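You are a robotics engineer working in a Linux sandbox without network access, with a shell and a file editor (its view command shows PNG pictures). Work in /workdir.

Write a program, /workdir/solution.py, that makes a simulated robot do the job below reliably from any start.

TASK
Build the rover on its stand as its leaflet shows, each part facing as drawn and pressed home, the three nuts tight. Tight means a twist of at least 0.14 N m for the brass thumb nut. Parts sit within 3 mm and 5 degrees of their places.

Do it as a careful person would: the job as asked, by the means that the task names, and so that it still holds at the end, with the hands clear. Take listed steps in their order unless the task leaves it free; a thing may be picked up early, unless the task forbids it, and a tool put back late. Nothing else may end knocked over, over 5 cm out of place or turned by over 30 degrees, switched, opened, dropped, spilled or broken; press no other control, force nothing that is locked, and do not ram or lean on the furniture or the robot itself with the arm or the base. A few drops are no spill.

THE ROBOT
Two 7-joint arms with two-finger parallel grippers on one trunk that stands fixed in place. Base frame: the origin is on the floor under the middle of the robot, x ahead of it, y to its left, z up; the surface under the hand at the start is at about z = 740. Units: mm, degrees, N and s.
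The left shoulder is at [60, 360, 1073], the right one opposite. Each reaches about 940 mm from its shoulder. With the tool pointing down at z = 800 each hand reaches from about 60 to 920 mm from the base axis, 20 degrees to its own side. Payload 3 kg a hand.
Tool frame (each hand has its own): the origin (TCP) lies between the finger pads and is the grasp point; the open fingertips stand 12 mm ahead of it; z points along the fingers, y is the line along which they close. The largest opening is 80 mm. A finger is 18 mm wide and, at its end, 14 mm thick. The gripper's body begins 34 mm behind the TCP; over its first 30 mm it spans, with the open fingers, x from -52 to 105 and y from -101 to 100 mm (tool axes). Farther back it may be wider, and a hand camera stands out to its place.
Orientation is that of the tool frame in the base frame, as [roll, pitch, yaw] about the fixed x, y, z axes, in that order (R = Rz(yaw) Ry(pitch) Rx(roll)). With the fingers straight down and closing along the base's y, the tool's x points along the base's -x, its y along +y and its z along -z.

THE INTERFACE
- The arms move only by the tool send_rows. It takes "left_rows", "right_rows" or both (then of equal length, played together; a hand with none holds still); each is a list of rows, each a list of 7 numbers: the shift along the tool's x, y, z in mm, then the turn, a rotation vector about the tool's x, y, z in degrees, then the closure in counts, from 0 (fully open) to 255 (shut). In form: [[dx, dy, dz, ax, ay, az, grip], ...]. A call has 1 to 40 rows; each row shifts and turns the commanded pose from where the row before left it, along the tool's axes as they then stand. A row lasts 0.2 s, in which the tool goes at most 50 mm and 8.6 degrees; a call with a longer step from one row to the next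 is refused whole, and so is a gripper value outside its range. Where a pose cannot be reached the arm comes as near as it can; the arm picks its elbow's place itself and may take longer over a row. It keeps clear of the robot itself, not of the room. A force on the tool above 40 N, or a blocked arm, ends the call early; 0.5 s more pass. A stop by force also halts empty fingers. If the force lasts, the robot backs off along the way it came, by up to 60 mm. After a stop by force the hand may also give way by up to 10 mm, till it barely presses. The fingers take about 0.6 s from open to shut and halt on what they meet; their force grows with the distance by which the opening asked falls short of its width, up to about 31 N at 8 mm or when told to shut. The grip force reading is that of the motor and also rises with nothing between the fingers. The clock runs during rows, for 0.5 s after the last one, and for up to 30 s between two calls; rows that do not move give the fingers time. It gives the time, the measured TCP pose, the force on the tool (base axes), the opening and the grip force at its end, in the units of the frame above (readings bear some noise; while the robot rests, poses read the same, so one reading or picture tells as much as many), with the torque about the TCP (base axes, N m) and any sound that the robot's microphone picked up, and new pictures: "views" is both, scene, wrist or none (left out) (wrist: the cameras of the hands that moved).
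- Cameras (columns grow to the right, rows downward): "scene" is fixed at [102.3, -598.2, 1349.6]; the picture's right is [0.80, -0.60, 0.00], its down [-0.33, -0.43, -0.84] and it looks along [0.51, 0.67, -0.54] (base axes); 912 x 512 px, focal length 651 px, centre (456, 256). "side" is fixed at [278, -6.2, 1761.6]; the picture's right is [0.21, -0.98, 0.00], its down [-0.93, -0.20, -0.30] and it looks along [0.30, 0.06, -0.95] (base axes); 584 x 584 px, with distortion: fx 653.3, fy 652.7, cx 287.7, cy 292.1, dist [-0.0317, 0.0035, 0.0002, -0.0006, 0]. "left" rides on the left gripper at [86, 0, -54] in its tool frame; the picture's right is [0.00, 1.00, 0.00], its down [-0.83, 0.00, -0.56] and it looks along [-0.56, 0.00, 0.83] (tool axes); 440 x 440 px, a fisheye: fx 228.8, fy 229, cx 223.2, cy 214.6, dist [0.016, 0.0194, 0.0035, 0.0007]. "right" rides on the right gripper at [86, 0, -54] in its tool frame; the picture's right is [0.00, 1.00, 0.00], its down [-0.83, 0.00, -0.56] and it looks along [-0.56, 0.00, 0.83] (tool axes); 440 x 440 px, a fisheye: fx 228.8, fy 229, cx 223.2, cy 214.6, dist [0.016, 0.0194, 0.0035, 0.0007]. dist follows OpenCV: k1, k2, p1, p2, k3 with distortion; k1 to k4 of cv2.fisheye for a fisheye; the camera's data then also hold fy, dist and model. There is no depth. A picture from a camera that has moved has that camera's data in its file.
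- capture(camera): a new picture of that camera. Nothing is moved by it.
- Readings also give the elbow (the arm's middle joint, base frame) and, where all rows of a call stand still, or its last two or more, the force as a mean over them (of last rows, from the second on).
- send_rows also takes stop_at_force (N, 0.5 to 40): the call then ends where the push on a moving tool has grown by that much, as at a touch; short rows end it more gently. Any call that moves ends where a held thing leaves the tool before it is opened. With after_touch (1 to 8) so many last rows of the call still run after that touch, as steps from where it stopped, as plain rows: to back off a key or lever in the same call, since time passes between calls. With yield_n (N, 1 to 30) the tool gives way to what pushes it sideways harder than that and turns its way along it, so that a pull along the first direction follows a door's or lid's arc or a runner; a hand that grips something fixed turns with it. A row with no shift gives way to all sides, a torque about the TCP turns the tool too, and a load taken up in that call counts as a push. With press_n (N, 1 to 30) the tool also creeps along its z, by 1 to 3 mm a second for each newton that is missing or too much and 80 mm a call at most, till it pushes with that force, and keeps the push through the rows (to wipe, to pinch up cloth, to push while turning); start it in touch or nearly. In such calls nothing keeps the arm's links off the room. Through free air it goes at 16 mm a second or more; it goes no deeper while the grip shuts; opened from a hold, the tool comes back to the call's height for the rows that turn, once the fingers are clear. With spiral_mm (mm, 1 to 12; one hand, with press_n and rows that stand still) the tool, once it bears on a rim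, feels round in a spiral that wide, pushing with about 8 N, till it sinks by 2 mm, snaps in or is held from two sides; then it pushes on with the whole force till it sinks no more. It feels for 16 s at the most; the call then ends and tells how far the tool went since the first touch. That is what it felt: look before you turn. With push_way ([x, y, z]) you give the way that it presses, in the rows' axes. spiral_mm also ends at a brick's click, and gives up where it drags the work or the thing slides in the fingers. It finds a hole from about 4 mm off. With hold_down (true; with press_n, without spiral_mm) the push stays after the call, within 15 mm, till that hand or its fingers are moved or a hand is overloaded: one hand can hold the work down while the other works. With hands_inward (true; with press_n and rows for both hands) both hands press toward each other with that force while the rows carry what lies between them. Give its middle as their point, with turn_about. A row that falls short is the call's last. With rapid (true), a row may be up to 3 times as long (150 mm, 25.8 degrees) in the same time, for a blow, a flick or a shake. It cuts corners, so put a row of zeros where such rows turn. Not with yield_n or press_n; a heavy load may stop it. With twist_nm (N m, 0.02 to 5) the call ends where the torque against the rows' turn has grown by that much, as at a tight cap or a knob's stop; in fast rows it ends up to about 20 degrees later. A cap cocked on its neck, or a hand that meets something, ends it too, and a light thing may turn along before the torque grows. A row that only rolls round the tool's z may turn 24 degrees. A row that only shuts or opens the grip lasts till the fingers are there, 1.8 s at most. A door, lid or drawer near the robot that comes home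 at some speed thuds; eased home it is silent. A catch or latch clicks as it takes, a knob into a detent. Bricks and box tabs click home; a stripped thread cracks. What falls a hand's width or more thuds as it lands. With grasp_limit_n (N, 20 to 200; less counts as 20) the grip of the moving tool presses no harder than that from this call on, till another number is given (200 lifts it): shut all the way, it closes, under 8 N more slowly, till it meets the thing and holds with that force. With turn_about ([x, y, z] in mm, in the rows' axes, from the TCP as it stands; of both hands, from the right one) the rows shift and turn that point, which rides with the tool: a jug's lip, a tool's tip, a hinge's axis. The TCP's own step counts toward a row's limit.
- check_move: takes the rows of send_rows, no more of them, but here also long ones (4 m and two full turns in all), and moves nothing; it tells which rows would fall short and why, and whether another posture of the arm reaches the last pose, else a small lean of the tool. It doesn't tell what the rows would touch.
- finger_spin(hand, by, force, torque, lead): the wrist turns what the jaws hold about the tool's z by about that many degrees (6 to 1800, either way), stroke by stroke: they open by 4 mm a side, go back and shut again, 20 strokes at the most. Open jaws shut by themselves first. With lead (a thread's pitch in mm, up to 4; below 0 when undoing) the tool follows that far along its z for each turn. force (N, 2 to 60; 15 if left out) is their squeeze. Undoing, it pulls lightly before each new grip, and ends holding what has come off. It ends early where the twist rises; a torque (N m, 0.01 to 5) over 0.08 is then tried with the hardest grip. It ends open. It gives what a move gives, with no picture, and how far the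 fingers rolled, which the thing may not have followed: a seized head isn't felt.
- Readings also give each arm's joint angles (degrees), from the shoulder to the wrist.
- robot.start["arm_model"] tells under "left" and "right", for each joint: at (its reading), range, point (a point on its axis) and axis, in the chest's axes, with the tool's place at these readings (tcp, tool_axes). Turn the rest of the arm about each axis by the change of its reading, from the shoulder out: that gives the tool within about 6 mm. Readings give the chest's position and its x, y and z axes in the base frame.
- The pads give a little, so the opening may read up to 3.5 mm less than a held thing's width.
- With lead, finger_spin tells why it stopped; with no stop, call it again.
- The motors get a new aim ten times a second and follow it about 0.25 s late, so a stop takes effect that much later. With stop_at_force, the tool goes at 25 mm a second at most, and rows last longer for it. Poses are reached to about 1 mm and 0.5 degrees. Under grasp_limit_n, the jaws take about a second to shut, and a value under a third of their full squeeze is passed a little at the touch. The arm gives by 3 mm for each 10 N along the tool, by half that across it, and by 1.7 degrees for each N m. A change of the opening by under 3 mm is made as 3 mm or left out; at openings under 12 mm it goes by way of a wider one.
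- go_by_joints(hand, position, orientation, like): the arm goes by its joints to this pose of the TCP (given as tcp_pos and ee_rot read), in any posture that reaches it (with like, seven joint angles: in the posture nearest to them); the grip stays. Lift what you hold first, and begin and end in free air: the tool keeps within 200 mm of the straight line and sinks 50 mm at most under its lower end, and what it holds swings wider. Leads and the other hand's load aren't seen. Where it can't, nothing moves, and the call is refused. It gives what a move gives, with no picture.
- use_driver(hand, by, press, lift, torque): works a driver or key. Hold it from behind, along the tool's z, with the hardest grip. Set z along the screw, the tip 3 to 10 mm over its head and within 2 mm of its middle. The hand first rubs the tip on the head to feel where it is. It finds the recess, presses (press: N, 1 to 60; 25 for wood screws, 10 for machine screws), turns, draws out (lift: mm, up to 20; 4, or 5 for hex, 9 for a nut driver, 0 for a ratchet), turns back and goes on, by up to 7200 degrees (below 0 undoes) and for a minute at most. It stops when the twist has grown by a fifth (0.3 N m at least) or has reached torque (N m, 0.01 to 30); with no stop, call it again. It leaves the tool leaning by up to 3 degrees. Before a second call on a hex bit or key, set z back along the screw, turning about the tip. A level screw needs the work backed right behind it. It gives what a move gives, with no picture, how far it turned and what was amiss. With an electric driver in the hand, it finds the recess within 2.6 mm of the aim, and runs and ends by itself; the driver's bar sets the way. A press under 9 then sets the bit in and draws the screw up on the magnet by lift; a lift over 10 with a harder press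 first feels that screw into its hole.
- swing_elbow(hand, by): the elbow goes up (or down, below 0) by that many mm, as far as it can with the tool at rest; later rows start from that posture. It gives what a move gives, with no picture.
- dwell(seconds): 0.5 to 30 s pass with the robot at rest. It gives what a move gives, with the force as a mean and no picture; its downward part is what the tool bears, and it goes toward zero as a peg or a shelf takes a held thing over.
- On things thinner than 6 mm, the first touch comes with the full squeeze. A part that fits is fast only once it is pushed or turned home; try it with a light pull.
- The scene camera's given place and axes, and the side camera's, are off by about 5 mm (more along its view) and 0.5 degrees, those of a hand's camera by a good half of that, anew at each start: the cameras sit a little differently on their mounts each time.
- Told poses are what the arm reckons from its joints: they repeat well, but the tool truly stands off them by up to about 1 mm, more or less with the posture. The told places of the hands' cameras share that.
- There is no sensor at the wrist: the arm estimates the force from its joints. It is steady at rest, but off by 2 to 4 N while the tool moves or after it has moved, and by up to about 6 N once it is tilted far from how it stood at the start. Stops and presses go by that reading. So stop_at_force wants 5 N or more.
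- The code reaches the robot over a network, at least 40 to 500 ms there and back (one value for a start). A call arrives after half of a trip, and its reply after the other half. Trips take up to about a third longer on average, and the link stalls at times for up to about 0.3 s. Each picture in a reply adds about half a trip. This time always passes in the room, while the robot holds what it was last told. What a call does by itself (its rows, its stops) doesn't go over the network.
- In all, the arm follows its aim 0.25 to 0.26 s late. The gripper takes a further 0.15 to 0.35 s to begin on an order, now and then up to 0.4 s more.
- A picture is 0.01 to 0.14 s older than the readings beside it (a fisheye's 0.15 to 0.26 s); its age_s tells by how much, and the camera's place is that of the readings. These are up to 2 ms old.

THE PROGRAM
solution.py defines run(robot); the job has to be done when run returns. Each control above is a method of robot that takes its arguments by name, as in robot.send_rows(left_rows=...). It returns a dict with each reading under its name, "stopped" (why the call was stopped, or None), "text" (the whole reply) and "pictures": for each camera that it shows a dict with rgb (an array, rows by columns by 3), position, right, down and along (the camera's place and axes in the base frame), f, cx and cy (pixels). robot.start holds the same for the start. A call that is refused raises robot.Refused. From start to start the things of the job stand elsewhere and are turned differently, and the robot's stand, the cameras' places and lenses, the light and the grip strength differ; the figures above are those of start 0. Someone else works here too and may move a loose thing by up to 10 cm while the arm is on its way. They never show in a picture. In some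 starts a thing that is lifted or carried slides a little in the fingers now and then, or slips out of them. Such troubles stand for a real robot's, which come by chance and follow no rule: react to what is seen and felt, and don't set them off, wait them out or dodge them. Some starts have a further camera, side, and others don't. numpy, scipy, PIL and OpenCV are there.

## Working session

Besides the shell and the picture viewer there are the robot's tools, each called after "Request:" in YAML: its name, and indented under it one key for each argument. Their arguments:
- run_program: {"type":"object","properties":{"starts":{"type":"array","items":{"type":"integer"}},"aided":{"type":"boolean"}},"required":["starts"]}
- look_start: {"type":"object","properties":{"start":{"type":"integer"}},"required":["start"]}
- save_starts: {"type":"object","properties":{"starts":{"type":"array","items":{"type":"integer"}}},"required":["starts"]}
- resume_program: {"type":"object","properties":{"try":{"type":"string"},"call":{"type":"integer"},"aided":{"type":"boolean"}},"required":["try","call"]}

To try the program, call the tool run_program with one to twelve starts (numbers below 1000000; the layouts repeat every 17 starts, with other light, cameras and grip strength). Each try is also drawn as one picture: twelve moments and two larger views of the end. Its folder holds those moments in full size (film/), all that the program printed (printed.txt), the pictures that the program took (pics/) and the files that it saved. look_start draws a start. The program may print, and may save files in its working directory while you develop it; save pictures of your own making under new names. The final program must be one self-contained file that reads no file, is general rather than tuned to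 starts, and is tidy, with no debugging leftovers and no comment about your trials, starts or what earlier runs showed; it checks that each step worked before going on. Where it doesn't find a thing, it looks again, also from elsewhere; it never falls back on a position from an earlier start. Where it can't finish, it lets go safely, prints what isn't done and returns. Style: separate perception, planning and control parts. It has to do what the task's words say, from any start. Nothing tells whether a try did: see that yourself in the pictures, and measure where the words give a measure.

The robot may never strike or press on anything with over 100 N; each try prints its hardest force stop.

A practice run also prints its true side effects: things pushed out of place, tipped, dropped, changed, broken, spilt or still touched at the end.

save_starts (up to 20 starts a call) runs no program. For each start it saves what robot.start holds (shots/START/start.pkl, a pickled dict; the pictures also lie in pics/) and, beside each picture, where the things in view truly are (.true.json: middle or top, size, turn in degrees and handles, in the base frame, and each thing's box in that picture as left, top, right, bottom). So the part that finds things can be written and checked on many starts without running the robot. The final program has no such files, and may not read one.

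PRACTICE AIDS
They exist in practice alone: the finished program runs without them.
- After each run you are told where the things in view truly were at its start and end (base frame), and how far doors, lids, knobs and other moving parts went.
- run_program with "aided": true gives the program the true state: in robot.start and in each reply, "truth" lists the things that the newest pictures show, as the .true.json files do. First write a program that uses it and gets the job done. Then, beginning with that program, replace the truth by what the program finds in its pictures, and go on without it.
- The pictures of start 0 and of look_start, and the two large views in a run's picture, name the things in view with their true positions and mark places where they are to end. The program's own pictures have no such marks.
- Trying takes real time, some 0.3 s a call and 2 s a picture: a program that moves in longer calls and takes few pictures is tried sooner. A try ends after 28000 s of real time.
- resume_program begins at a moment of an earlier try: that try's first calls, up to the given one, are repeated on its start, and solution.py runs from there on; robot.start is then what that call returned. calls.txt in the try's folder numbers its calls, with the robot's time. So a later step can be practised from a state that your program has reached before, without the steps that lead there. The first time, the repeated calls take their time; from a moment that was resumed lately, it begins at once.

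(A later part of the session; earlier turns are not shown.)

```bash
cd /workdir; cat src/e_find.py src/e_work.py
```

```text
# ----------------------------------------------------------------------------
# Perception: finding things by their colours
# ----------------------------------------------------------------------------

HUES = ("yellow", "orange", "red", "purple", "blue", "teal", "board", "green", "white")
CLASSES = HUES + ("black",)
LIKENESS = dict(brass="yellow", plate="white", tab="white", finger="white", steel="white", hole="black")
CLASS_OF = np.array([[LIKENESS.get(material, material) == name for name in CLASSES] for material in MATERIALS], np.float32)
CLASS_OF[MATERIALS.index("steel"), -2:] = 0.65, 0.15
KEY_COLOURS = {"chassis": "blue", "battery": "green", "bumper": "orange", "sleeve": "white", "yellow motor": "yellow",
               "blue motor": "blue", "deck": "board", "nut": "yellow", "sensor": "teal", "wheel": "black",
               "cradled wheel": "black", "radio": "purple", "driver": "red"}


def ramp(values, low, high):
    return np.clip((values - low) / (high - low), 0, 1)


def chroma(colours):
    return (colours - colours.mean(-1, keepdims=True)) / (colours.sum(-1, keepdims=True) + 0.05)


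def colour_classes(view):
    """For each pixel, how much it belongs to each of CLASSES.  The bench, lit or in shadow, belongs to none."""
    relative = blur(view.image, 0.5) / view.bench.astype(np.float32)
    hue, bright = chroma(relative), relative.mean(2)
    hues = chroma(np.array([COLOURS[name] for name in HUES], np.float32))
    reach, along = (hues * hues).sum(1), hue @ hues.T
    share = np.clip(along / reach, 0, 1.3)
    miss = (hue * hue).sum(2, keepdims=True) - 2 * share * along + share * share * reach
    miss += 0.0006 * (share < 0.3)
    nearness = np.exp((miss.min(2, keepdims=True) - miss) / 0.0006)
    classes = nearness / nearness.sum(2, keepdims=True) * ramp(share, 0.25, 0.7)
    bare = (classes.sum(2) < 0.1) * (bright > 0.3) * view.usable
    small = [cv2.resize(layer, None, fx=0.25, fy=0.25, interpolation=cv2.INTER_AREA) for layer in (bare * bright, bare)]
    total, weight = (blur(layer, 2.5) + 0.02 * blur(layer, 10) + 1e-5 for layer in small)
    bright = bright / cv2.resize(total / weight, bright.shape[::-1])
    classes[..., :-1] *= ramp(bright, 0.1, 0.25)[..., None]
    uncoloured = 1 - classes[..., :-1].sum(2)
    black = uncoloured * ramp(bright, 0.62, 0.38)
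    classes[..., -1] = np.maximum(classes[..., -1] * ramp(bright, 0.38, 0.62), uncoloured * ramp(bright, 1.2, 1.5))
    return np.dstack([classes, black])


class Sight:
    """What a view shows clear of the hand, in colour classes."""

    def __init__(self, view):
        self.view, lens = view, view.lens
        self.classes = (255 * colour_classes(view)).astype(np.uint8)
        fingers = Drawing(lens, view.in_camera([view.fingers]), (0, 0, lens.cols, lens.rows), 1).face > 0
        self.clear = (view.usable > 0) & (cv2.dilate(fingers.astype(np.uint8), np.ones((11, 11), np.uint8)) == 0)
        self.clear[[0, -1]] = self.clear[:, [0, -1]] = False

    def sample(self, layer, points):
        """A layer of the picture at a grid of points in space, and where it counts."""
        pixels = self.view.pixel(points).astype(np.float32)
        return [cv2.remap(image.astype(np.float32), pixels, None, cv2.INTER_LINEAR) for image in (layer, self.clear)]

    def worth(self, shape, pose):
        """How good a look this is at a thing."""
        middles = carry(pose, [solid.pose[:3, 3] + sign * solid.pose[:3, :3] @ solid.half for solid in shape for sign in (-1, 1)])
        cols, rows = np.clip(self.view.pixel(middles), 0, (self.view.lens.cols - 1, self.view.lens.rows - 1)).astype(int).T
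        way = self.view.pose[:3, 3] - pose[:3, 3]
        return max(0.0, 2 * self.clear[rows, cols].mean() - 1) ** 2 * max(way[2], 0) / length(way) ** 2

    def match(self, shape, pose, slack=0.0, others=()):
        """How well a thing's colours match, from 0 to 1, at its best place within slack of a pose; and that place."""
        view = self.view
        scene = view.in_camera([(shape, pose)])
        play = round(slack * view.lens.focal[0] / length(scene[0][1][:3, 3]))
        window = window_around(view.lens, scene, 4)
        if window is None:
            return 0.0, pose
        left, top, right, bottom = window
        drawing = Drawing(view.lens, scene + view.in_camera(others), window, 1)
        own = drawing.owner[drawing.face] == 0
        clear = self.clear[top:bottom, left:right] & (own | (drawing.face == 0))
        drawn = blur(CLASS_OF[drawing.material[drawing.face]] * own[..., None], 0.7) * clear[..., None]
        around = cv2.dilate(own.astype(np.float32), np.ones((7, 7), np.uint8)) * clear
        rows = np.clip(np.arange(top - play, bottom + play), 0, view.lens.rows - 1)
        cols = np.clip(np.arange(left - play, right + play), 0, view.lens.cols - 1)
        seen = self.classes[np.ix_(rows, cols)] * np.float32(1 / 255)
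        extent = (drawn * drawn).sum((0, 1))
        score = np.zeros((2 * play + 1,) * 2)
        for c in np.flatnonzero(extent > 2):
            common = cv2.matchTemplate(seen[..., c].copy(), drawn[..., c].copy(), cv2.TM_CCORR)
            present = cv2.matchTemplate(seen[..., c] ** 2, around, cv2.TM_CCORR)
            score += 2 * common / (present + extent[c]) * extent[c] ** 0.7 / (extent[extent > 2] ** 0.7).sum()
        row, col = np.unravel_index(score.argmax(), score.shape)
        pixel = view.pixel(pose[:3, 3])
        return float(score.max()), placed(pose, view.on_level(pixel + (col - play, row - play), pose[2, 3]))


def grid(middle, reach, height, step):
    """Points on a level square; the first index counts along x."""
    along = np.arange(-reach, reach + step, step, dtype=float)
    x, y = np.meshgrid(middle[0] + along, middle[1] + along, indexing="ij")
    return np.dstack([x, y, np.full(x.shape, float(height))])


def colour_spots(sights, name, points, size):
    """The places, strongest first, where the sights agree on a patch of a colour."""
    total, weight = 0.0, 0.05
    for sight in sights:
        values, clear = sight.sample(sight.classes[..., CLASSES.index(name)], points)
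        total, weight = total + values * clear / 255, weight + clear
    sigma = size / (points[1, 0, 0] - points[0, 0, 0])
    strength = blur(total / weight, sigma) - blur(total / weight, 2 * sigma)
    peaks = (strength == cv2.dilate(strength, np.ones((2 * int(2 * sigma) + 1,) * 2, np.uint8))) & (strength > 0.02)
    return points[peaks][np.argsort(-strength[peaks])]


class Find:
    def __init__(self, kind, pose, score):
        self.kind, self.pose, self.score, self.relayed = kind, pose, score, False


def best_sights(sights, shape, pose, count):
    ranked = sorted(((sight.worth(shape, pose), n) for n, sight in enumerate(sights)), reverse=True)
    return [sights[n] for worth, n in ranked[:count] if worth > 0.35 * ranked[0][0] > 0]


def search(sights, kind, rests, middle, reach, count, allowed=lambda point: True):
    """Where things of a kind may lie, in one of some resting poses, within reach of a point; the best first."""
    shape, key = SHAPES[kind], CLASSES.index(KEY_COLOURS[kind])
    keyed = [carry(solid.pose, Drawing.CORNERS * solid.half) for solid in shape if CLASS_OF[solid.material, key] == 1]
    anchor = np.average(np.mean(keyed, 1), 0, np.ptp(keyed, axis=1).prod(1))
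    _, width, span = np.sort(np.ptp(np.vstack(keyed), axis=0))
    size = 0.3 * math.sqrt(width * span)
    points = grid(middle, reach, np.mean([carry(rest, anchor)[2] for rest in rests]), max(2.5, size / 4))
    spots = [spot for spot in colour_spots(sights, CLASSES[key], points, size) if allowed(spot)]
    guesses = []
    for spot in spots[:count * (12 if ROUND.get(kind) == 2 else 2) + 3]:
        trials = []
        for rest in rests:
            poses = [shift(*spot[:2]) @ turn(z=yaw) @ shift(*-carry(rest, anchor)[:2]) @ rest
                     for yaw in range(0, 1 if stands_on_end(kind, rest) else 360, 15)]
            looks = best_sights(sights, shape, poses[0], 3)
            matches = [[sight.match(shape, pose, 0.5 * (span - width + size) + 6) for sight in looks] for pose in poses]
            matches = [sorted(match, key=first)[len(match) // 3:] for match in matches if match]
            trials += [(np.mean([score for score, _ in match]), match[-1][1]) for match in matches]
        rivals = []
        for score, pose in sorted(trials, key=first, reverse=True):
            distinct = all(apart(pose, other)[1] > 40 for _, other in rivals)
            if distinct and score > max([0.4] + [other - 0.12 for other, _ in rivals]) and allowed(pose[:3, 3]):
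                rivals.append((score, pose))
        guesses += [rivals[:4]] if rivals else []
    finds = []
    for rivals in sorted(guesses, key=lambda rivals: -rivals[0][0]):
        if len(finds) < count + 2 and all(apart(rivals[0][1], find.pose)[0] > 0.5 * width + 5 for find in finds):
            finds.append(max((settled(sights, kind, pose) for _, pose in rivals), key=lambda find: find.score))
    return sorted((find for find in finds if allowed(find.pose[:3, 3])), key=lambda find: -find.score)


def settled(sights, kind, pose, others=()):
    """A thing that rests on something level, fitted to the best sights of it."""
    shape = SHAPES[kind]
    sights = best_sights(sights, shape, pose, 4)
    if not sights:
        return Find(kind, pose, 0.0)
    body = Body(shape, pose, (8, 8, 0, 0, 0, 15), shift(*pose[:3, 3]))
    refine([sight.view for sight in sights[:3]], [body], others, (2, 1, 1, 0.5, 0))
    scores = sorted(sight.match(shape, body.pose, 1.0)[0] for sight in sights)
    return Find(kind, body.pose, np.mean(scores[len(scores) // 3:]))


class Bench:
    """What the sights show of the bench around the stand: how high its leaflets are, and its clutter may be."""

    REACH, STEP, LEAFLET_SLOPE = 520, 2, 2.3

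    def __init__(self, sights, middle):
        self.middle = np.round(middle[:2])
        points = grid(self.middle, self.REACH, BENCH_TOP, self.STEP)
        low, high = (self._share(sights, points + height * UP, lambda classes: classes.sum(2) > 60)[1] for height in (7, 30))
        self.clutter = (low * np.where(high, 75, 25)).astype(np.float32)
        white, hull = self._share(sights, points, lambda classes: classes[..., CLASSES.index("white")] > 100)
        behind = points[..., 0] > middle[0] + 110
        paper = cv2.morphologyEx((behind & hull & (white > 0.6)).astype(np.uint8), cv2.MORPH_OPEN, np.ones((3, 25), np.uint8))
        paper = cv2.dilate(paper, np.ones((1, 9), np.uint8))
        foot = np.where(paper.any(0), paper.argmax(0), len(paper))
        foot = minimum_filter1d(maximum_filter1d(minimum_filter1d(foot, 41), 41), 3)
        run = (np.arange(len(paper))[:, None] - foot + 3) * self.STEP
        self.leaflets = np.clip(self.LEAFLET_SLOPE * run, 0, 320).astype(np.float32)

    @staticmethod
    def _share(sights, points, test):
        """The share of the sights in which each point passes a test, and whether it does in nearly all of them."""
        total, weight = 0.0, 0.0
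        for sight in sights:
            values, clear = sight.sample(test(sight.classes), points)
            total, weight = total + values * clear, weight + clear
        return total / (weight + 1e-3), total >= 0.85 * weight - 0.2

    def cell(self, point):
        return tuple(np.clip(np.round((point[:2] - self.middle + self.REACH) / self.STEP), 0, len(self.clutter) - 1).astype(int))

    def is_open(self, point):
        return self.leaflets[self.cell(point + (8, 0, 0))] == 0

    def account_for(self, kind, pose):
        """A thing that is known is no clutter."""
        outline = cv2.convexHull(np.array([self.cell(point)[::-1] for point in carry(pose, cloud(kind, 12))], np.int32))
        cv2.fillConvexPoly(self.clutter, outline, 0)
        cv2.polylines(self.clutter, [outline], True, 0, 32 // self.STEP)
# ----------------------------------------------------------------------------
# Perception: what is known of the workplace, and how pictures bring it up to date
# ----------------------------------------------------------------------------


def resting_pose(kind):
    return shift(z=BENCH_TOP + CRADLE_HEIGHT * (kind == "wheel"))


def covers(kind, pose, point, margin):
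    """Whether a point lies over a thing."""
    level = spun(pose, pose[:3, 3], -heading(pose[:3, 0]))
    outline = carry(level, cloud(kind, 12))[:, :2]
    point = carry(level @ inverse(pose), point)[:2]
    return bool((outline.min(0) - margin < point).all() and (point < outline.max(0) + margin).all())


def hub_outward(sights, pose):
    """A wheel's pose, turned round if its hub is seen on the other face."""
    vote = 0.0
    for sight in sights:
        eye = carry(inverse(pose), sight.view.pose[:3, 3])
        face = carry(pose @ shift(y=9.5 * np.sign(eye[1])) @ turn(x=90), grid((0, 0), 9, 0, 1.5))
        orange, clear = sight.sample(sight.classes[..., CLASSES.index("orange")], face)
        vote += np.sign(eye[1]) * (eye[1] / length(eye) ** 2) ** 2 * clear.min() * (min(orange.mean() / 255, 0.2) - 0.08)
    return pose @ turn(z=180) if vote > 0 else pose


def find_chassis(sight, middle):
    finds = search([sight], "chassis", [shift(z=BENCH_TOP + CHASSIS_HEIGHT)], middle, 400, 1)
    log('chassis', [(round(f.score, 2), f.pose[:3, 3]) for f in finds])  #dev
    return finds[0].pose if finds and finds[0].score > 0.6 else None


class Workplace:
    """The rover as far as it is built, and the things around it."""

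    BIG_TO_SMALL = "deck", "bumper", "yellow motor", "blue motor", "wheel", "battery", "sensor", "radio", "driver", "nut", "sleeve"
    LIKELY, SURE = 0.55, 0.66

    def __init__(self, sights, close_views, guess):
        """Fitting the chassis and its stand to views from several sides also tells how the cameras are mounted."""
        guess = settled(sights, "chassis", guess).pose
        bodies = [Body(SHAPES[kind], guess, (5, 5, 0.05, 0.02, 0.02, 3)) for kind in ("chassis", "stand")]
        refine(close_views, bodies, levels=(4, 3, 2, 2, 1, 1, 0.5, 0.5, 0, 0, 0), mounts=True)
        self.chassis, self.stand = (body.pose for body in bodies)
        self.bench = Bench(sights, self.stand[:3, 3])
        self.bench.account_for("stand", self.stand)
        self.fitted, self.loose, self.cradles, self.impostors = [], [], [], []

    def seat(self, step):
        return self.chassis @ step.seat

    def scene(self, without=None, fitted=None):
        """Kinds and poses of all known things."""
        parts = [(step.kind, self.seat(step)) for step in (self.fitted if fitted is None else fitted)]
        return [("stand", self.stand), ("chassis", self.chassis)] + parts + self._unbuilt(without)

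    def _unbuilt(self, without):
        return [("cradle", pose) for pose in self.cradles] + [(find.kind, find.pose) for find in self.loose if find is not without]

    def _shapes_near(self, pose, scene):
        return [(SHAPES[kind], other) for kind, other in scene if length(other[:3, 3] - pose[:3, 3]) < 170]

    def _rover(self):
        shape = merged([(SHAPES["chassis"], np.eye(4))] + [(SHAPES[step.kind], step.seat) for step in self.fitted])
        return Body(shape, self.chassis, (0.8, 0.8, 0.4, 0.05, 0.05, 0.6))

    def _note_rover(self, body):
        self.chassis = shift(*body.pose[:2, 3], self.chassis[2, 3]) @ turn(z=heading(body.pose[:3, 0]))

    def missing(self, kind):
        needed = sum(step.kind == kind and step not in self.fitted for step in STEPS)
        return needed - sum(find.kind == kind for find in self.loose)

    def take_stock(self, sights, middle, reach, width=350, kinds=BIG_TO_SMALL):
        """Search some sights for the parts whose places aren't known, up to width on either side of the stand."""
        def allowed(point):
            x, y, _ = carry(inverse(self.stand), point)
            return (x > -260 and abs(y) < width and self.bench.is_open(point)
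                    and not any(covers(name, pose, point, 5) for name, pose in known)
                    and all(name != kind or length((point - pose[:3, 3])[:2]) > 20 for name, pose in self.impostors))

        for kind in kinds:
            count = self.missing(kind)
            known = [("chassis", self.chassis)] + [(find.kind, find.pose) for find in self.loose]
            shape = "cradled wheel" if kind == "wheel" else kind
            finds = search(sights, shape, [resting_pose(kind)], middle, reach, count, allowed) if count > 0 else []
            log('stock', kind, [(round(float(f.score), 2), f.pose[:2, 3].round().tolist(), round(heading(f.pose[:3, 0]))) for f in finds]) if count > 0 else 0  #dev
            for find in finds:
                if find.score > max(self.LIKELY, finds[:count][-1].score - 0.05):
                    self._add(kind, find, sights)

    def _add(self, kind, find, sights):
        pose = hub_outward(sights, find.pose) if kind == "wheel" else find.pose
        self.loose.append(Find(kind, pose, find.score))
        self.bench.account_for(find.kind, pose)
        if kind == "wheel":
            self.cradles = [other for other in self.cradles if apart(pose, other)[0] > 30] + [pose]

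    def confirm(self, find, view, spread=6):
        """Fit a loose part to a close view.  Tells how well it matches there."""
        shape, sight = SHAPES[find.kind], Sight(view)
        others = self._shapes_near(find.pose, self.scene(find))
        guess = sight.match(shape, find.pose, spread, others)[1] if spread > 2 else find.pose
        spin = 0 if stands_on_end(find.kind, guess) else 2 * spread
        body = Body(shape, guess, (spread, spread, 0, 0, 0, spin), shift(*guess[:3, 3]))
        refine([view], [body], others, (2, 1, 1, 0.5, 0, 0))
        score = sight.match(shape, body.pose, 1.0, others)[0]
        log('confirm', find.kind, score, six(inverse(find.pose) @ body.pose)[[0, 1, 5]]); keep('confirm', view, [(shape, body.pose)] + others)  #dev
        if score > self.SURE:
            find.pose = hub_outward([sight], body.pose) if find.kind == "wheel" else body.pose
        return score > self.SURE

    def in_hand(self, view, kind, guess, play):
        """A held part's pose in the tool's frame, and how well it matches.  It may have slid along the pads by play.

        Where the rover is near, its place is taken from the same view."""
        shape, frame = SHAPES[kind], view.tool @ shift(z=7)
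        part = Body(shape, view.tool @ guess, (play / 2, 0.3, play, 0.4, 4 * play, 0.8), frame)
        near = length(frame[:2, 3] - self.chassis[:2, 3]) < 125 and frame[2, 3] > self.chassis[2, 3]
        others = self._shapes_near(frame, [("stand", self.stand)] + self._unbuilt(None) if near else self.scene())
        bodies = [part] + [self._rover()] * int(near)
        refine([view], bodies, others, (3, 2, 1, 1, 0.5, 0, 0))
        if near:
            log('  rover', bodies[1].step)  #dev
            self._note_rover(bodies[1])
        score = Sight(view).match(shape, part.pose, 0.5, others + [(body.shape, body.pose) for body in bodies[1:]])[0]
        log('in hand', kind, score, part.step); keep('hand', view, [(b.shape, b.pose) for b in bodies] + others)  #dev
        return inverse(view.tool) @ part.pose, score

    def off_seat(self, views, step):
        """How far a part is seen from its seat, as six numbers, and how well it matches there."""
        shape, rover = SHAPES[step.kind], self._rover()
        middle = self.seat(step) @ shift(*cloud(step.kind, 12).mean(0))
        part = Body(shape, self.seat(step), (0.7, 0.7, 3, 1, 1, 0) if step.kind == "nut" else (1.5, 1.5, 1.5, 3, 3, 3), middle)
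        others = self._shapes_near(middle, [("stand", self.stand)] + self._unbuilt(None))
        refine(views, [part, rover], others, (3, 2, 1, 1, 0.5, 0, 0))
        self._note_rover(rover)
        score = max(Sight(view).match(shape, part.pose, 0.5, [(rover.shape, rover.pose)])[0] for view in views)
        error = six(inverse(rover.pose @ step.seat) @ part.pose)
        log('seat', step.name, score, error, 'rover', rover.step); keep('seat', views[-1], [(shape, part.pose), (rover.shape, rover.pose)] + others)  #dev
        return error, score
```

```bash
cd /workdir; cat src/f_plan.py src/g_arm.py
```

```text
# ----------------------------------------------------------------------------
# Planning: what an arm can reach, where there is room, how to hold a part
# ----------------------------------------------------------------------------


def tool_pose(position, yaw, tilt=0.0):
    """Fingers down, the camera on the side that yaw names; a tilt above 0 points the fingers toward that side."""
    return shift(*position) @ turn(z=yaw) @ turn(x=180) @ turn(y=tilt)


def yaw_and_lean(pose):
    """A tool's orientation as a yaw with the fingers down, followed by a lean about a level axis."""
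    lean = unit(np.cross(-UP, pose[:3, 2])) * angle_between(-UP, pose[:3, 2])
    return heading((turn(*-lean) @ pose)[:3, 0]), lean


class Linkage:
    """The posture of an arm with its elbow up."""

    UPPER, FORE, CRANK, WRIST, FLANGE = 326.6, 392.8, 12.1, 88.0, 207.0

    def __init__(self, start, side):
        chest = np.array(start["chest axes"]).T
        self.sense = 1 if side == "right" else -1
        self.shoulder = np.array(start["chest position"]) + chest @ start["arm_model"][side]["point"][0]

    def posture(self, poses):
        """The wrist's distance from the shoulder, its bend, its twist about the forearm, and the last joint's angle."""
        axis = poses[..., :3, 2]
        flange = poses[..., :3, 3] - self.FLANGE * axis - self.shoulder
        forearm = unit(across(flange, UP)) - 0.3 * UP
        for _ in range(3):
            outward = unit(across(forearm, axis))
            span = flange - self.WRIST * outward
            stretch, along = np.sqrt(dot(span, span)), unit(span)
            cosine = (self.FORE ** 2 + stretch ** 2 - self.UPPER ** 2) / (2 * self.FORE * stretch)
            dip, below = np.arccos(np.minimum(cosine, 1)) + math.radians(self.CRANK), unit(across(-UP, along))
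            forearm = along * np.cos(dip) + below * np.sin(dip)
        twist = angle_between(across(axis, forearm), below * np.cos(dip) - along * np.sin(dip))
        roll = self.sense * np.degrees(np.arctan2(dot(poses[..., :3, 1], outward), -dot(poses[..., :3, 0], outward)))
        return stretch[..., 0], angle_between(forearm, axis), twist, wrap(roll[..., 0] + 50) - 50

    def strain(self, poses):
        """Near 0 for an easy pose, more toward the limits, infinite beyond them."""
        stretch, bend, twist, roll = self.posture(poses)
        within = (330 < stretch) & (stretch < 708) & (bend > 12) & (twist < 70) & (-198 < roll) & (roll < 95)
        over = (stretch - 686) / 14, (28 - bend) / 12, (twist - 40) / 25, (abs(roll + 50) - 120) / 25
        return np.where(within, sum(np.maximum(value, 0) ** 2 for value in over) + abs(roll + 20) / 600, math.inf)

    def sweep(self, start, goal, roll):
        """Poses from start to goal that turn the wrist, which stands at roll, the way round that it can go."""
        (yaw, lean), (goal_yaw, goal_lean) = yaw_and_lean(start), yaw_and_lean(goal)
        swing = wrap(heading(goal[:3, 3] - self.shoulder) - heading(start[:3, 3] - self.shoulder))
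        expected = swing - self.sense * (self.posture(goal)[3] - roll)
        change = expected + wrap(goal_yaw - yaw - expected)
        count = math.ceil(max(apart(start, goal)[0] / 44, math.hypot(change, length(goal_lean - lean)) / 8.0, 1))
        poses = []
        for share in np.linspace(0, 1, count + 1)[1:]:
            pose = turn(*(lean + share * (goal_lean - lean))) @ tool_pose((0, 0, 0), yaw + share * change)
            poses.append(placed(pose, start[:3, 3] + share * (goal[:3, 3] - start[:3, 3])))
        return poses

    def vantages(self, point, yaw, tilt, ahead):
        """Poses that have a point some way ahead of the fingers, leaning no more than the reach asks, the best first."""
        outward = unit(across(point - self.shoulder, UP))
        upright = tool_pose((0, 0, 0), heading(outward) + yaw, tilt) @ shift(-20, 0, -ahead)
        leans = np.arange(-12, 43, 6)
        poses = np.array([shift(*point) @ turn(*np.cross(outward, UP) * lean) @ upright for lean in leans])
        costs = self.strain(poses) + abs(leans) / 20
        return [poses[n] for n in np.argsort(costs) if costs[n] < math.inf]


HAND_POINTS = np.vstack([surface(HAND[:-1], 7), surface(HAND[-1:], 18)])


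def finger_points(width):
    return surface(finger_shape(width), 3)


class Relief:
    """The height of everything on the bench, as it is and widened by some margins."""

    MARGINS = 0, 1.5, 4, 10

    def __init__(self, bench, scene):
        self.bench, self.size = bench, len(bench.leaflets) * bench.STEP
        heights = BENCH_TOP + cv2.resize(bench.leaflets, (self.size, self.size), interpolation=cv2.INTER_NEAREST)
        for kind, pose in scene:
            points = carry(pose, cloud(kind, 0.7))
            np.maximum.at(heights, self.cells(points), points[:, 2].astype(np.float32))
        discs = [cv2.getStructuringElement(cv2.MORPH_ELLIPSE, (2 * int(margin) + 1,) * 2) for margin in self.MARGINS]
        self.layers = [cv2.dilate(heights, disc) for disc in discs]
        self.clutter = BENCH_TOP + cv2.resize(bench.clutter, (self.size, self.size), interpolation=cv2.INTER_NEAREST)

    def cells(self, points):
        return tuple(np.clip(points[:, :2] - self.bench.middle + self.bench.REACH + 0.5, 0, self.size - 1).astype(int).T)

    def room(self, points, above):
        """The widest margin that some points keep, beside things and up to above over them; -1 where they touch."""
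        cells = self.cells(points)
        for margin, layer in zip(self.MARGINS[::-1], self.layers[::-1]):
            if (points[:, 2] - layer[cells]).min() > min(margin + 0.3, above):
                return margin
        return -1

    def in_clutter(self, points):
        return bool((points[:, 2] < self.clutter[self.cells(points)]).any())

    def hand_cost(self, tool):
        points = carry(tool, HAND_POINTS)
        return {10: 0, 4: 1.0, 1.5: 4.0}.get(self.room(points, 10), math.inf) + self.in_clutter(points)

    def finger_cost(self, tool, width):
        points = carry(tool, finger_points(round(2 * width) / 2))
        cost = {10: 0, 4: 0.1, 1.5: 0.8, 0: 0.8}.get(self.room(points, 1.2), math.inf) + self.in_clutter(points)
        return cost + 1.2 * np.clip(3.2 - (points[:, 2] - self.layers[1][self.cells(points)]).min(), 0, 2)

    def has_room_for(self, kind, pose):
        points = carry(pose, cloud(kind, 4))
        return self.room(points + 11 * UP, 10) == 10 and not self.in_clutter(points + UP)

    def free_spots(self):
        """Bare places in front of the stand, the roomiest first."""
        taken = np.maximum(self.layers[0], self.clutter) > BENCH_TOP + 0.5
        space = cv2.distanceTransform((~taken).astype(np.uint8), cv2.DIST_L2, 3)
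        spots = grid(self.bench.middle, 240, BENCH_TOP, 10).reshape(-1, 3)
        handy = np.r_[self.bench.middle - (170, 0), BENCH_TOP]
        merit = np.minimum(space[self.cells(spots)], 70) - 0.06 * np.linalg.norm(spots - handy, axis=1)
        chosen = []
        for spot in spots[np.argsort(-merit)][:500]:
            if all(length(spot - other) > 55 for other in chosen):
                chosen.append(spot)
        return chosen[:8]


class Grasp:
    """A pose of the tool in a part's frame.  A skew one meets the part aslant: it is good for carrying only."""

    def __init__(self, pose, width, cost, tilt, skew):
        self.pose, self.width, self.cost, self.tilt, self.skew = pose, width, cost, tilt, skew


@functools.lru_cache(maxsize=None)
def grasps(kind, skews=(0,)):
    """The ways to hold a part without touching it elsewhere, the plainest first."""
    found = []
    flips, skews = ((0,), (0,)) if ROUND.get(kind) == 2 else ((0, 180), skews)
    tilts = 0, 6, -6, 12, -12, 18, -18, 24, -24, 30, 38, 46
    for rank, (middle, yaw, width, bites) in enumerate(PINCHES[kind]):
        for flip, skew, tilt, (depth, bite) in itertools.product(flips, skews, tilts, enumerate(bites)):
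            pose = tool_pose(middle, yaw + flip + skew, tilt) @ shift(z=bite - 12)
            x, y, z = carry(inverse(pose), cloud(kind, 1.5)).T
            met = y[(abs(x) < 10) & (abs(y) < width / 2 + 22) & (z < 12.8)]
            fits = np.ptp(met) < width + 14 if skew else abs(met).max() < width / 2 + 0.8
            if fits and not ((abs(x) < 30) & (z < -31)).any():
                cost = 0.8 * rank + 0.5 * depth + 0.6 * (tilt / 20) ** 2 + abs(tilt) / 100 + bool(skew) + abs(skew) / 15
                pose, span = (pose @ shift(y=(met.min() + met.max()) / 2), np.ptp(met)) if skew else (pose, width)
                found.append(Grasp(pose, span, cost, tilt, skew))
    return sorted(found, key=price)


def lookalikes(kind, pose):
    """The poses in which a part looks the same."""
    if kind not in ROUND:
        return pose[None]
    step = 15 if abs(pose[2, ROUND[kind]]) > 0.7 else 6
    return np.array([pose @ turn(*np.eye(3)[ROUND[kind]] * angle) for angle in range(0, 360, step)])


class Hold:
    """One end of a transfer: the part's pose, the tool's pose and how far the fingers open there."""

    def __init__(self, cost, part=None, tool=None, opening=None):
        self.cost, self.part, self.tool, self.opening = cost, part, tool, opening


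class Transfer:
    def __init__(self, cost, side=None, grasp=None, pick=None, place=None):
        self.cost, self.side, self.grasp, self.pick, self.place = cost, side, grasp, pick, place


class Stroke:
    """A way to turn a nut: the tool's pose about the nut's axis goes clockwise from the angle start by arc."""

    def __init__(self, cost, side=None, grasp=None, start=None, arc=None):
        self.cost, self.side, self.grasp, self.start, self.arc = cost, side, grasp, start, arc


def price(option):
    return option.cost


class Planner:
    """Plans among the things of a relief.  Gaps and offsets come with what speaks against them."""

    LOOK_HEIGHT = 60
    PICK_GAPS = (16, 0), (10, 0.4), (6, 1.2)
    RELEASE_GAPS = (4.5, 0), (2.5, 0.3)
    OFFSETS = (0, 0), (9, 1.5), (-9, 1.5), (17, 2.2), (-17, 2.2), (24, 3), (-24, 3)
    SKEWS = 0, 15, -15, 30, -30, 45, -45

    def __init__(self, linkages, relief, shunned=()):
        self.linkages, self.relief, self.shunned = linkages, relief, shunned

    def hold(self, side, grasp, parts, gaps, ways=(), offsets=OFFSETS[:1], limit=math.inf):
        """The best of some poses of a part for a grasp.  ways gives the further poses that the tool has to take.

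        With an offset the hand stands to one side, and the closing fingers draw the part to their middle."""
        options = []
        for offset, dislike in offsets:
            tools = np.array([way @ parts @ grasp.pose @ shift(y=offset) for way in (np.eye(4), *ways)])
            slant, down = abs(tools[0, :, 2, 1]), -tools[0, :, 2, 2]
            strain = self.linkages[side].strain(np.concatenate([tools, shift(z=self.LOOK_HEIGHT) @ tools[-1:]])).max(0)
            costs = np.where((down > 0.55) & (slant < (0.1 if offset else 0.6)), dislike + strain + 4 * slant ** 2, math.inf)
            options += [(costs[n], parts[n], tools[:, n], grasp.width + 2 * abs(offset)) for n in np.flatnonzero(costs < limit)]
        best = Hold(math.inf)
        for cost, part, tools, span in sorted(options, key=first):
            if cost >= limit:
                break
            cost += max(self.relief.hand_cost(tool) for tool in tools)
            cost += sum(3 for pose in self.shunned if max(apart(pose, tools[0])) < 14)
            for gap, dislike in gaps:
                if cost + dislike < limit and span + gap < 80:
                    total = cost + dislike + max(self.relief.finger_cost(tool, span + gap) for tool in tools)
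                    if total < limit:
                        best, limit = Hold(total, part, tools[0], span + gap), total
        return best

    def pick(self, side, kind, grasp, starts, limit):
        offsets = self.OFFSETS[:1 if kind == "wheel" else None]
        return self.hold(side, grasp, starts, self.PICK_GAPS, (), offsets, limit)

    def transfer(self, kind, start, goal, ways=(), limit=math.inf):
        """The best way to take a part straight from its start to its goal."""
        best = Transfer(math.inf)
        starts, goals = lookalikes(kind, start), lookalikes(kind, goal)
        for grasp, side in itertools.product(grasps(kind), self.linkages):
            if grasp.cost < limit:
                place = self.hold(side, grasp, goals, self.RELEASE_GAPS, ways, limit=limit - grasp.cost)
                if place.cost < math.inf:
                    pick = self.pick(side, kind, grasp, starts, limit - grasp.cost - place.cost)
                    if pick.cost < math.inf:
                        best = Transfer(grasp.cost + place.cost + pick.cost, side, grasp, pick, place)
                        limit = best.cost - 0.2
        return best

    def stops(self, kind):
        """Poses in which a part can be set down on the bench, spot by spot."""
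        yaws = (0,) if ROUND.get(kind) == 2 else range(0, 360, 45)
        for spot in self.relief.free_spots():
            poses = [shift(*spot) @ turn(z=yaw) for yaw in yaws]
            yield [pose for pose in poses if self.relief.has_room_for(kind, pose)]

    def picks(self, kind, start, limit=math.inf):
        """The best ways just to lift a part, as transfers without a place."""
        picks, starts = [], lookalikes(kind, start)
        for grasp, side in itertools.product(grasps(kind, self.SKEWS), self.linkages):
            if grasp.cost < limit:
                pick = self.pick(side, kind, grasp, starts, limit - grasp.cost)
                if pick.cost < math.inf:
                    picks.append(Transfer(grasp.cost + pick.cost, side, grasp, pick))
                    limit = min(limit, picks[-1].cost + 2.5)
        return sorted(picks, key=price)[:12]

    def relay(self, kind, start, goal, ways, limit=math.inf):
        """The first of two transfers that take a part to its goal by way of a free spot.  Its cost is that of both."""
        best, picks = Transfer(math.inf), self.picks(kind, start, limit)
        for count, stops in enumerate(self.stops(kind) if picks else ()):
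            for stop in stops:
                second = self.transfer(kind, stop, goal, ways, limit - picks[0].cost).cost
                for leg in picks:
                    cost = leg.cost + second
                    if cost < limit:
                        place = self.hold(leg.side, leg.grasp, lookalikes(kind, stop), self.PICK_GAPS, limit=limit - cost)
                        if place.cost < math.inf:
                            best = Transfer(cost + place.cost, leg.side, leg.grasp, leg.pick, place)
                            limit = best.cost - 0.2
            if best.cost < picks[0].cost + 2 + 1.5 * count:
                break
        return best

    def stroke(self, centre):
        """The best way to turn the nut that sits at a centre."""
        best, angles = Stroke(math.inf), np.arange(0, 360, 10)
        spins = np.array([shift(*centre) @ turn(z=angle) for angle in angles])
        for grasp, (side, linkage) in itertools.product(grasps("nut"), self.linkages.items()):
            tools = spins @ grasp.pose
            strains = linkage.strain(tools)
            if grasp.cost + 300 / min(270, 10 * (strains < 3).sum() + 1) < best.cost:
                costs = [strain + self.relief.hand_cost(tool) + self.relief.finger_cost(tool, grasp.width + 6)
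                         if strain < 3 else math.inf for strain, tool in zip(strains, tools)]
                for start in range(len(angles)):
                    worst = np.maximum.accumulate(np.take(costs, start - np.arange(28), mode="wrap"))
                    totals = grasp.cost + worst[1:] + 300 / angles[1:28]
                    if totals.min() < best.cost:
                        best = Stroke(totals.min(), side, grasp, angles[start], angles[1 + totals.argmin()])
        return best

    def route(self, side, start, goal, roll, points):
        """Legs, each a list of poses, that lead from start to goal and keep some points of the tool clear of everything."""
        best, linkage = (math.inf, None), self.linkages[side]
        level = max(start[2, 3], goal[2, 3])
        for back, rise in [(0, None)] + list(itertools.product((0, 80, 170), (0, 20, 45, 80, 130, 190))):
            corners = [start, goal]
            if rise is not None:
                corners = [raised(pose, level + rise - pose[2, 3]) for pose in corners]
                corners[1:1] = [moved(pose, (-back, 0, 0)) for pose in corners if back]
            legs, middle = [[pose] for pose in corners + [goal]], len(corners) // 2
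            legs[middle] = linkage.sweep(corners[middle - 1], corners[middle], roll)
            poses = sum(legs[:-1], [])
            faults = (linkage.strain(np.array(poses[1:])) == math.inf).sum()
            fine = (a @ nudge(six(inverse(a) @ b) * share) for a, b in zip(poses, poses[1:])
                    for share in np.linspace(0, 1, 3 + int(apart(a, b)[0] / 12))[1:])
            for pose in itertools.chain(poses[:1], fine):
                if faults >= best[0]:
                    break
                faults += 100 * (self.relief.room(carry(pose, points) - 4 * UP, 10) < 10)
            best = min(best, (faults, legs), key=first)
            if not faults:
                break
        log('route faults', best[0], 'back', back, 'rise', rise) if best[0] else 0  #dev
        return best[1]
# ----------------------------------------------------------------------------
# Control: one arm
# ----------------------------------------------------------------------------


class Arm:
    """One arm with its hand and camera.  aim is the pose that the rows sent so far add up to."""

    def __init__(self, robot, side):
        self.robot, self.side = robot, side
        self.linkage = Linkage(robot.start, side)
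        self.camera = Camera(robot.start["pictures"][side])
        self.snapped, self.parked, self.load = False, False, None
        self._read(robot.start)
        self.aim, self.opening = self.pose.copy(), 80.0

    def _read(self, reply):
        self.reply = reply
        self.pose = shift(*reply[self.side + "_tcp_pos"])
        self.pose[:3, :3] = Rotation.from_euler("xyz", reply[self.side + "_ee_rot"], degrees=True).as_matrix()
        self.width = reply[self.side + "_gripper_width"]
        self.force = np.array(reply[self.side + "_ft_force"], float)
        self.torque = np.array(reply[self.side + "_torque"], float)
        self.joints = reply[self.side + "_joint angles"]
        self.snapped |= "snap" in reply["text"].partition("heard")[2]
        return reply

    def call(self, control, **options):
        """One of the robot's own controls, after which the aim is where the tool stands."""
        reply = self._read(getattr(self.robot, control)(hand=self.side, **options))
        log_call(self, 0, {control: options}, 0, 0)  #dev
        self.aim = self.pose.copy()
        return reply

    def _rows(self, poses, step):
        """Rows of tenths of a mm or degree, each with the aim that it leads to."""
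        rows, aim, last = [], self.aim, self.aim
        for pose in poses:
            way = six(inverse(last) @ pose)
            count = math.ceil(max(length(way[:3]) / step, length(way[3:]) / 8.3) - 0.004)
            for share in range(1, count + 1):
                row = np.round(six(inverse(aim) @ last @ nudge(way * share / count)), 1)
                aim = aim @ nudge(row)
                rows.append((row, aim))
            last = pose if count else last
        return rows

    def _send(self, rows, rest, bearing=False, **options):
        rows = rows + [(np.zeros(6), rows[-1][1] if rows else self.aim)] * rest
        for start in range(0, len(rows), 40):
            batch = rows[start:start + 40]
            grip = int(np.clip(round(255 * (1 - self.opening / 80)), 0, 255))
            numbers = [[float(value) for value in row] + [grip] for row, _ in batch]
            reply = self._read(self.robot.send_rows(**{self.side + "_rows": numbers}, **options))
            distance, angle = apart(batch[-1][1], self.pose)
            short = bool(reply["stopped"]) or (not bearing and (distance > 6 or angle > 4))
            log_call(self, len(batch), options, distance, angle)  #dev
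            self.aim = self.pose.copy() if short or "press_n" in options else batch[-1][1]
            if short:
                return False
        return True

    def move(self, *poses, step=45.0, rest=0, **options):
        """Go through the poses and stand still for some rows.  Tells whether the last pose was reached."""
        return self._send(self._rows(poses, step), rest, **options)

    def roll(self, angle, rest=0, **options):
        """Turn about the tool's own z, which may go faster than other turns."""
        count = math.ceil(abs(angle) / 23.5)
        row = np.array([0, 0, 0, 0, 0, round(angle / count, 1)])
        return self._send([(row, self.aim @ nudge(row * (n + 1))) for n in range(count)], rest, **options)

    def settle(self, goal, within=0.35):
        """Go to a pose in free air, then take out what the joints' friction leaves."""
        reached = self.move(goal, step=12, rest=1)
        for _ in range(2):
            if reached and max(apart(self.pose, goal)) > within:
                self.aim = self.pose.copy()
                reached = self.move(goal, rest=1)
        return reached

    def feel(self, vector, force=7, step=3):
        """Shift slowly till something is touched.  Tells whether the way was free."""
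        return self.move(moved(self.aim, vector), step=step, stop_at_force=force)

    def spiral(self, way, force, width):
        """Feel round for a hole, pushing along a way."""
        self.move(rest=3, press_n=force, spiral_mm=width, push_way=[float(value) for value in way @ self.pose[:3, :3]])

    def push(self, way, forces):
        """Bear straight along a way with one force after another till something snaps, then ease off."""
        idle, free = self.force, True
        for force in forces:
            missing = force * way + self.force - idle
            free = self.move(moved(self.aim, 0.15 * missing + 0.22 * (missing @ way) * way), step=3, rest=1, bearing=True)
            if self.snapped or not free:
                break
        if free:
            self.move(placed(self.aim, self.pose[:3, 3]), step=5, rest=1)

    def jaws(self, opening, rest=1):
        self.opening = opening
        return self.move(rest=rest)

    def askew(self):
        """Whether the elbow or the wrist has wandered far from its plain posture."""
        return abs(self.joints[2]) > 45 or abs(self.joints[4]) > 115

    def straighten(self):
        if abs(self.joints[2]) > 25 or abs(self.joints[4]) > 60:
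            place = [self.reply[self.side + name] for name in ("_tcp_pos", "_ee_rot")]
            try:
                self.call("go_by_joints", position=place[0], orientation=place[1], like=[0, -30, 0, 150, 0, 60, 0])
            except self.robot.Refused:
                pass

    def view(self):
        self.move(rest=1)
        reply = self.robot.capture(camera=self.side)
        count_picture()  #dev
        return View(self.camera, reply["pictures"][self.side], self.pose, self.width)
```

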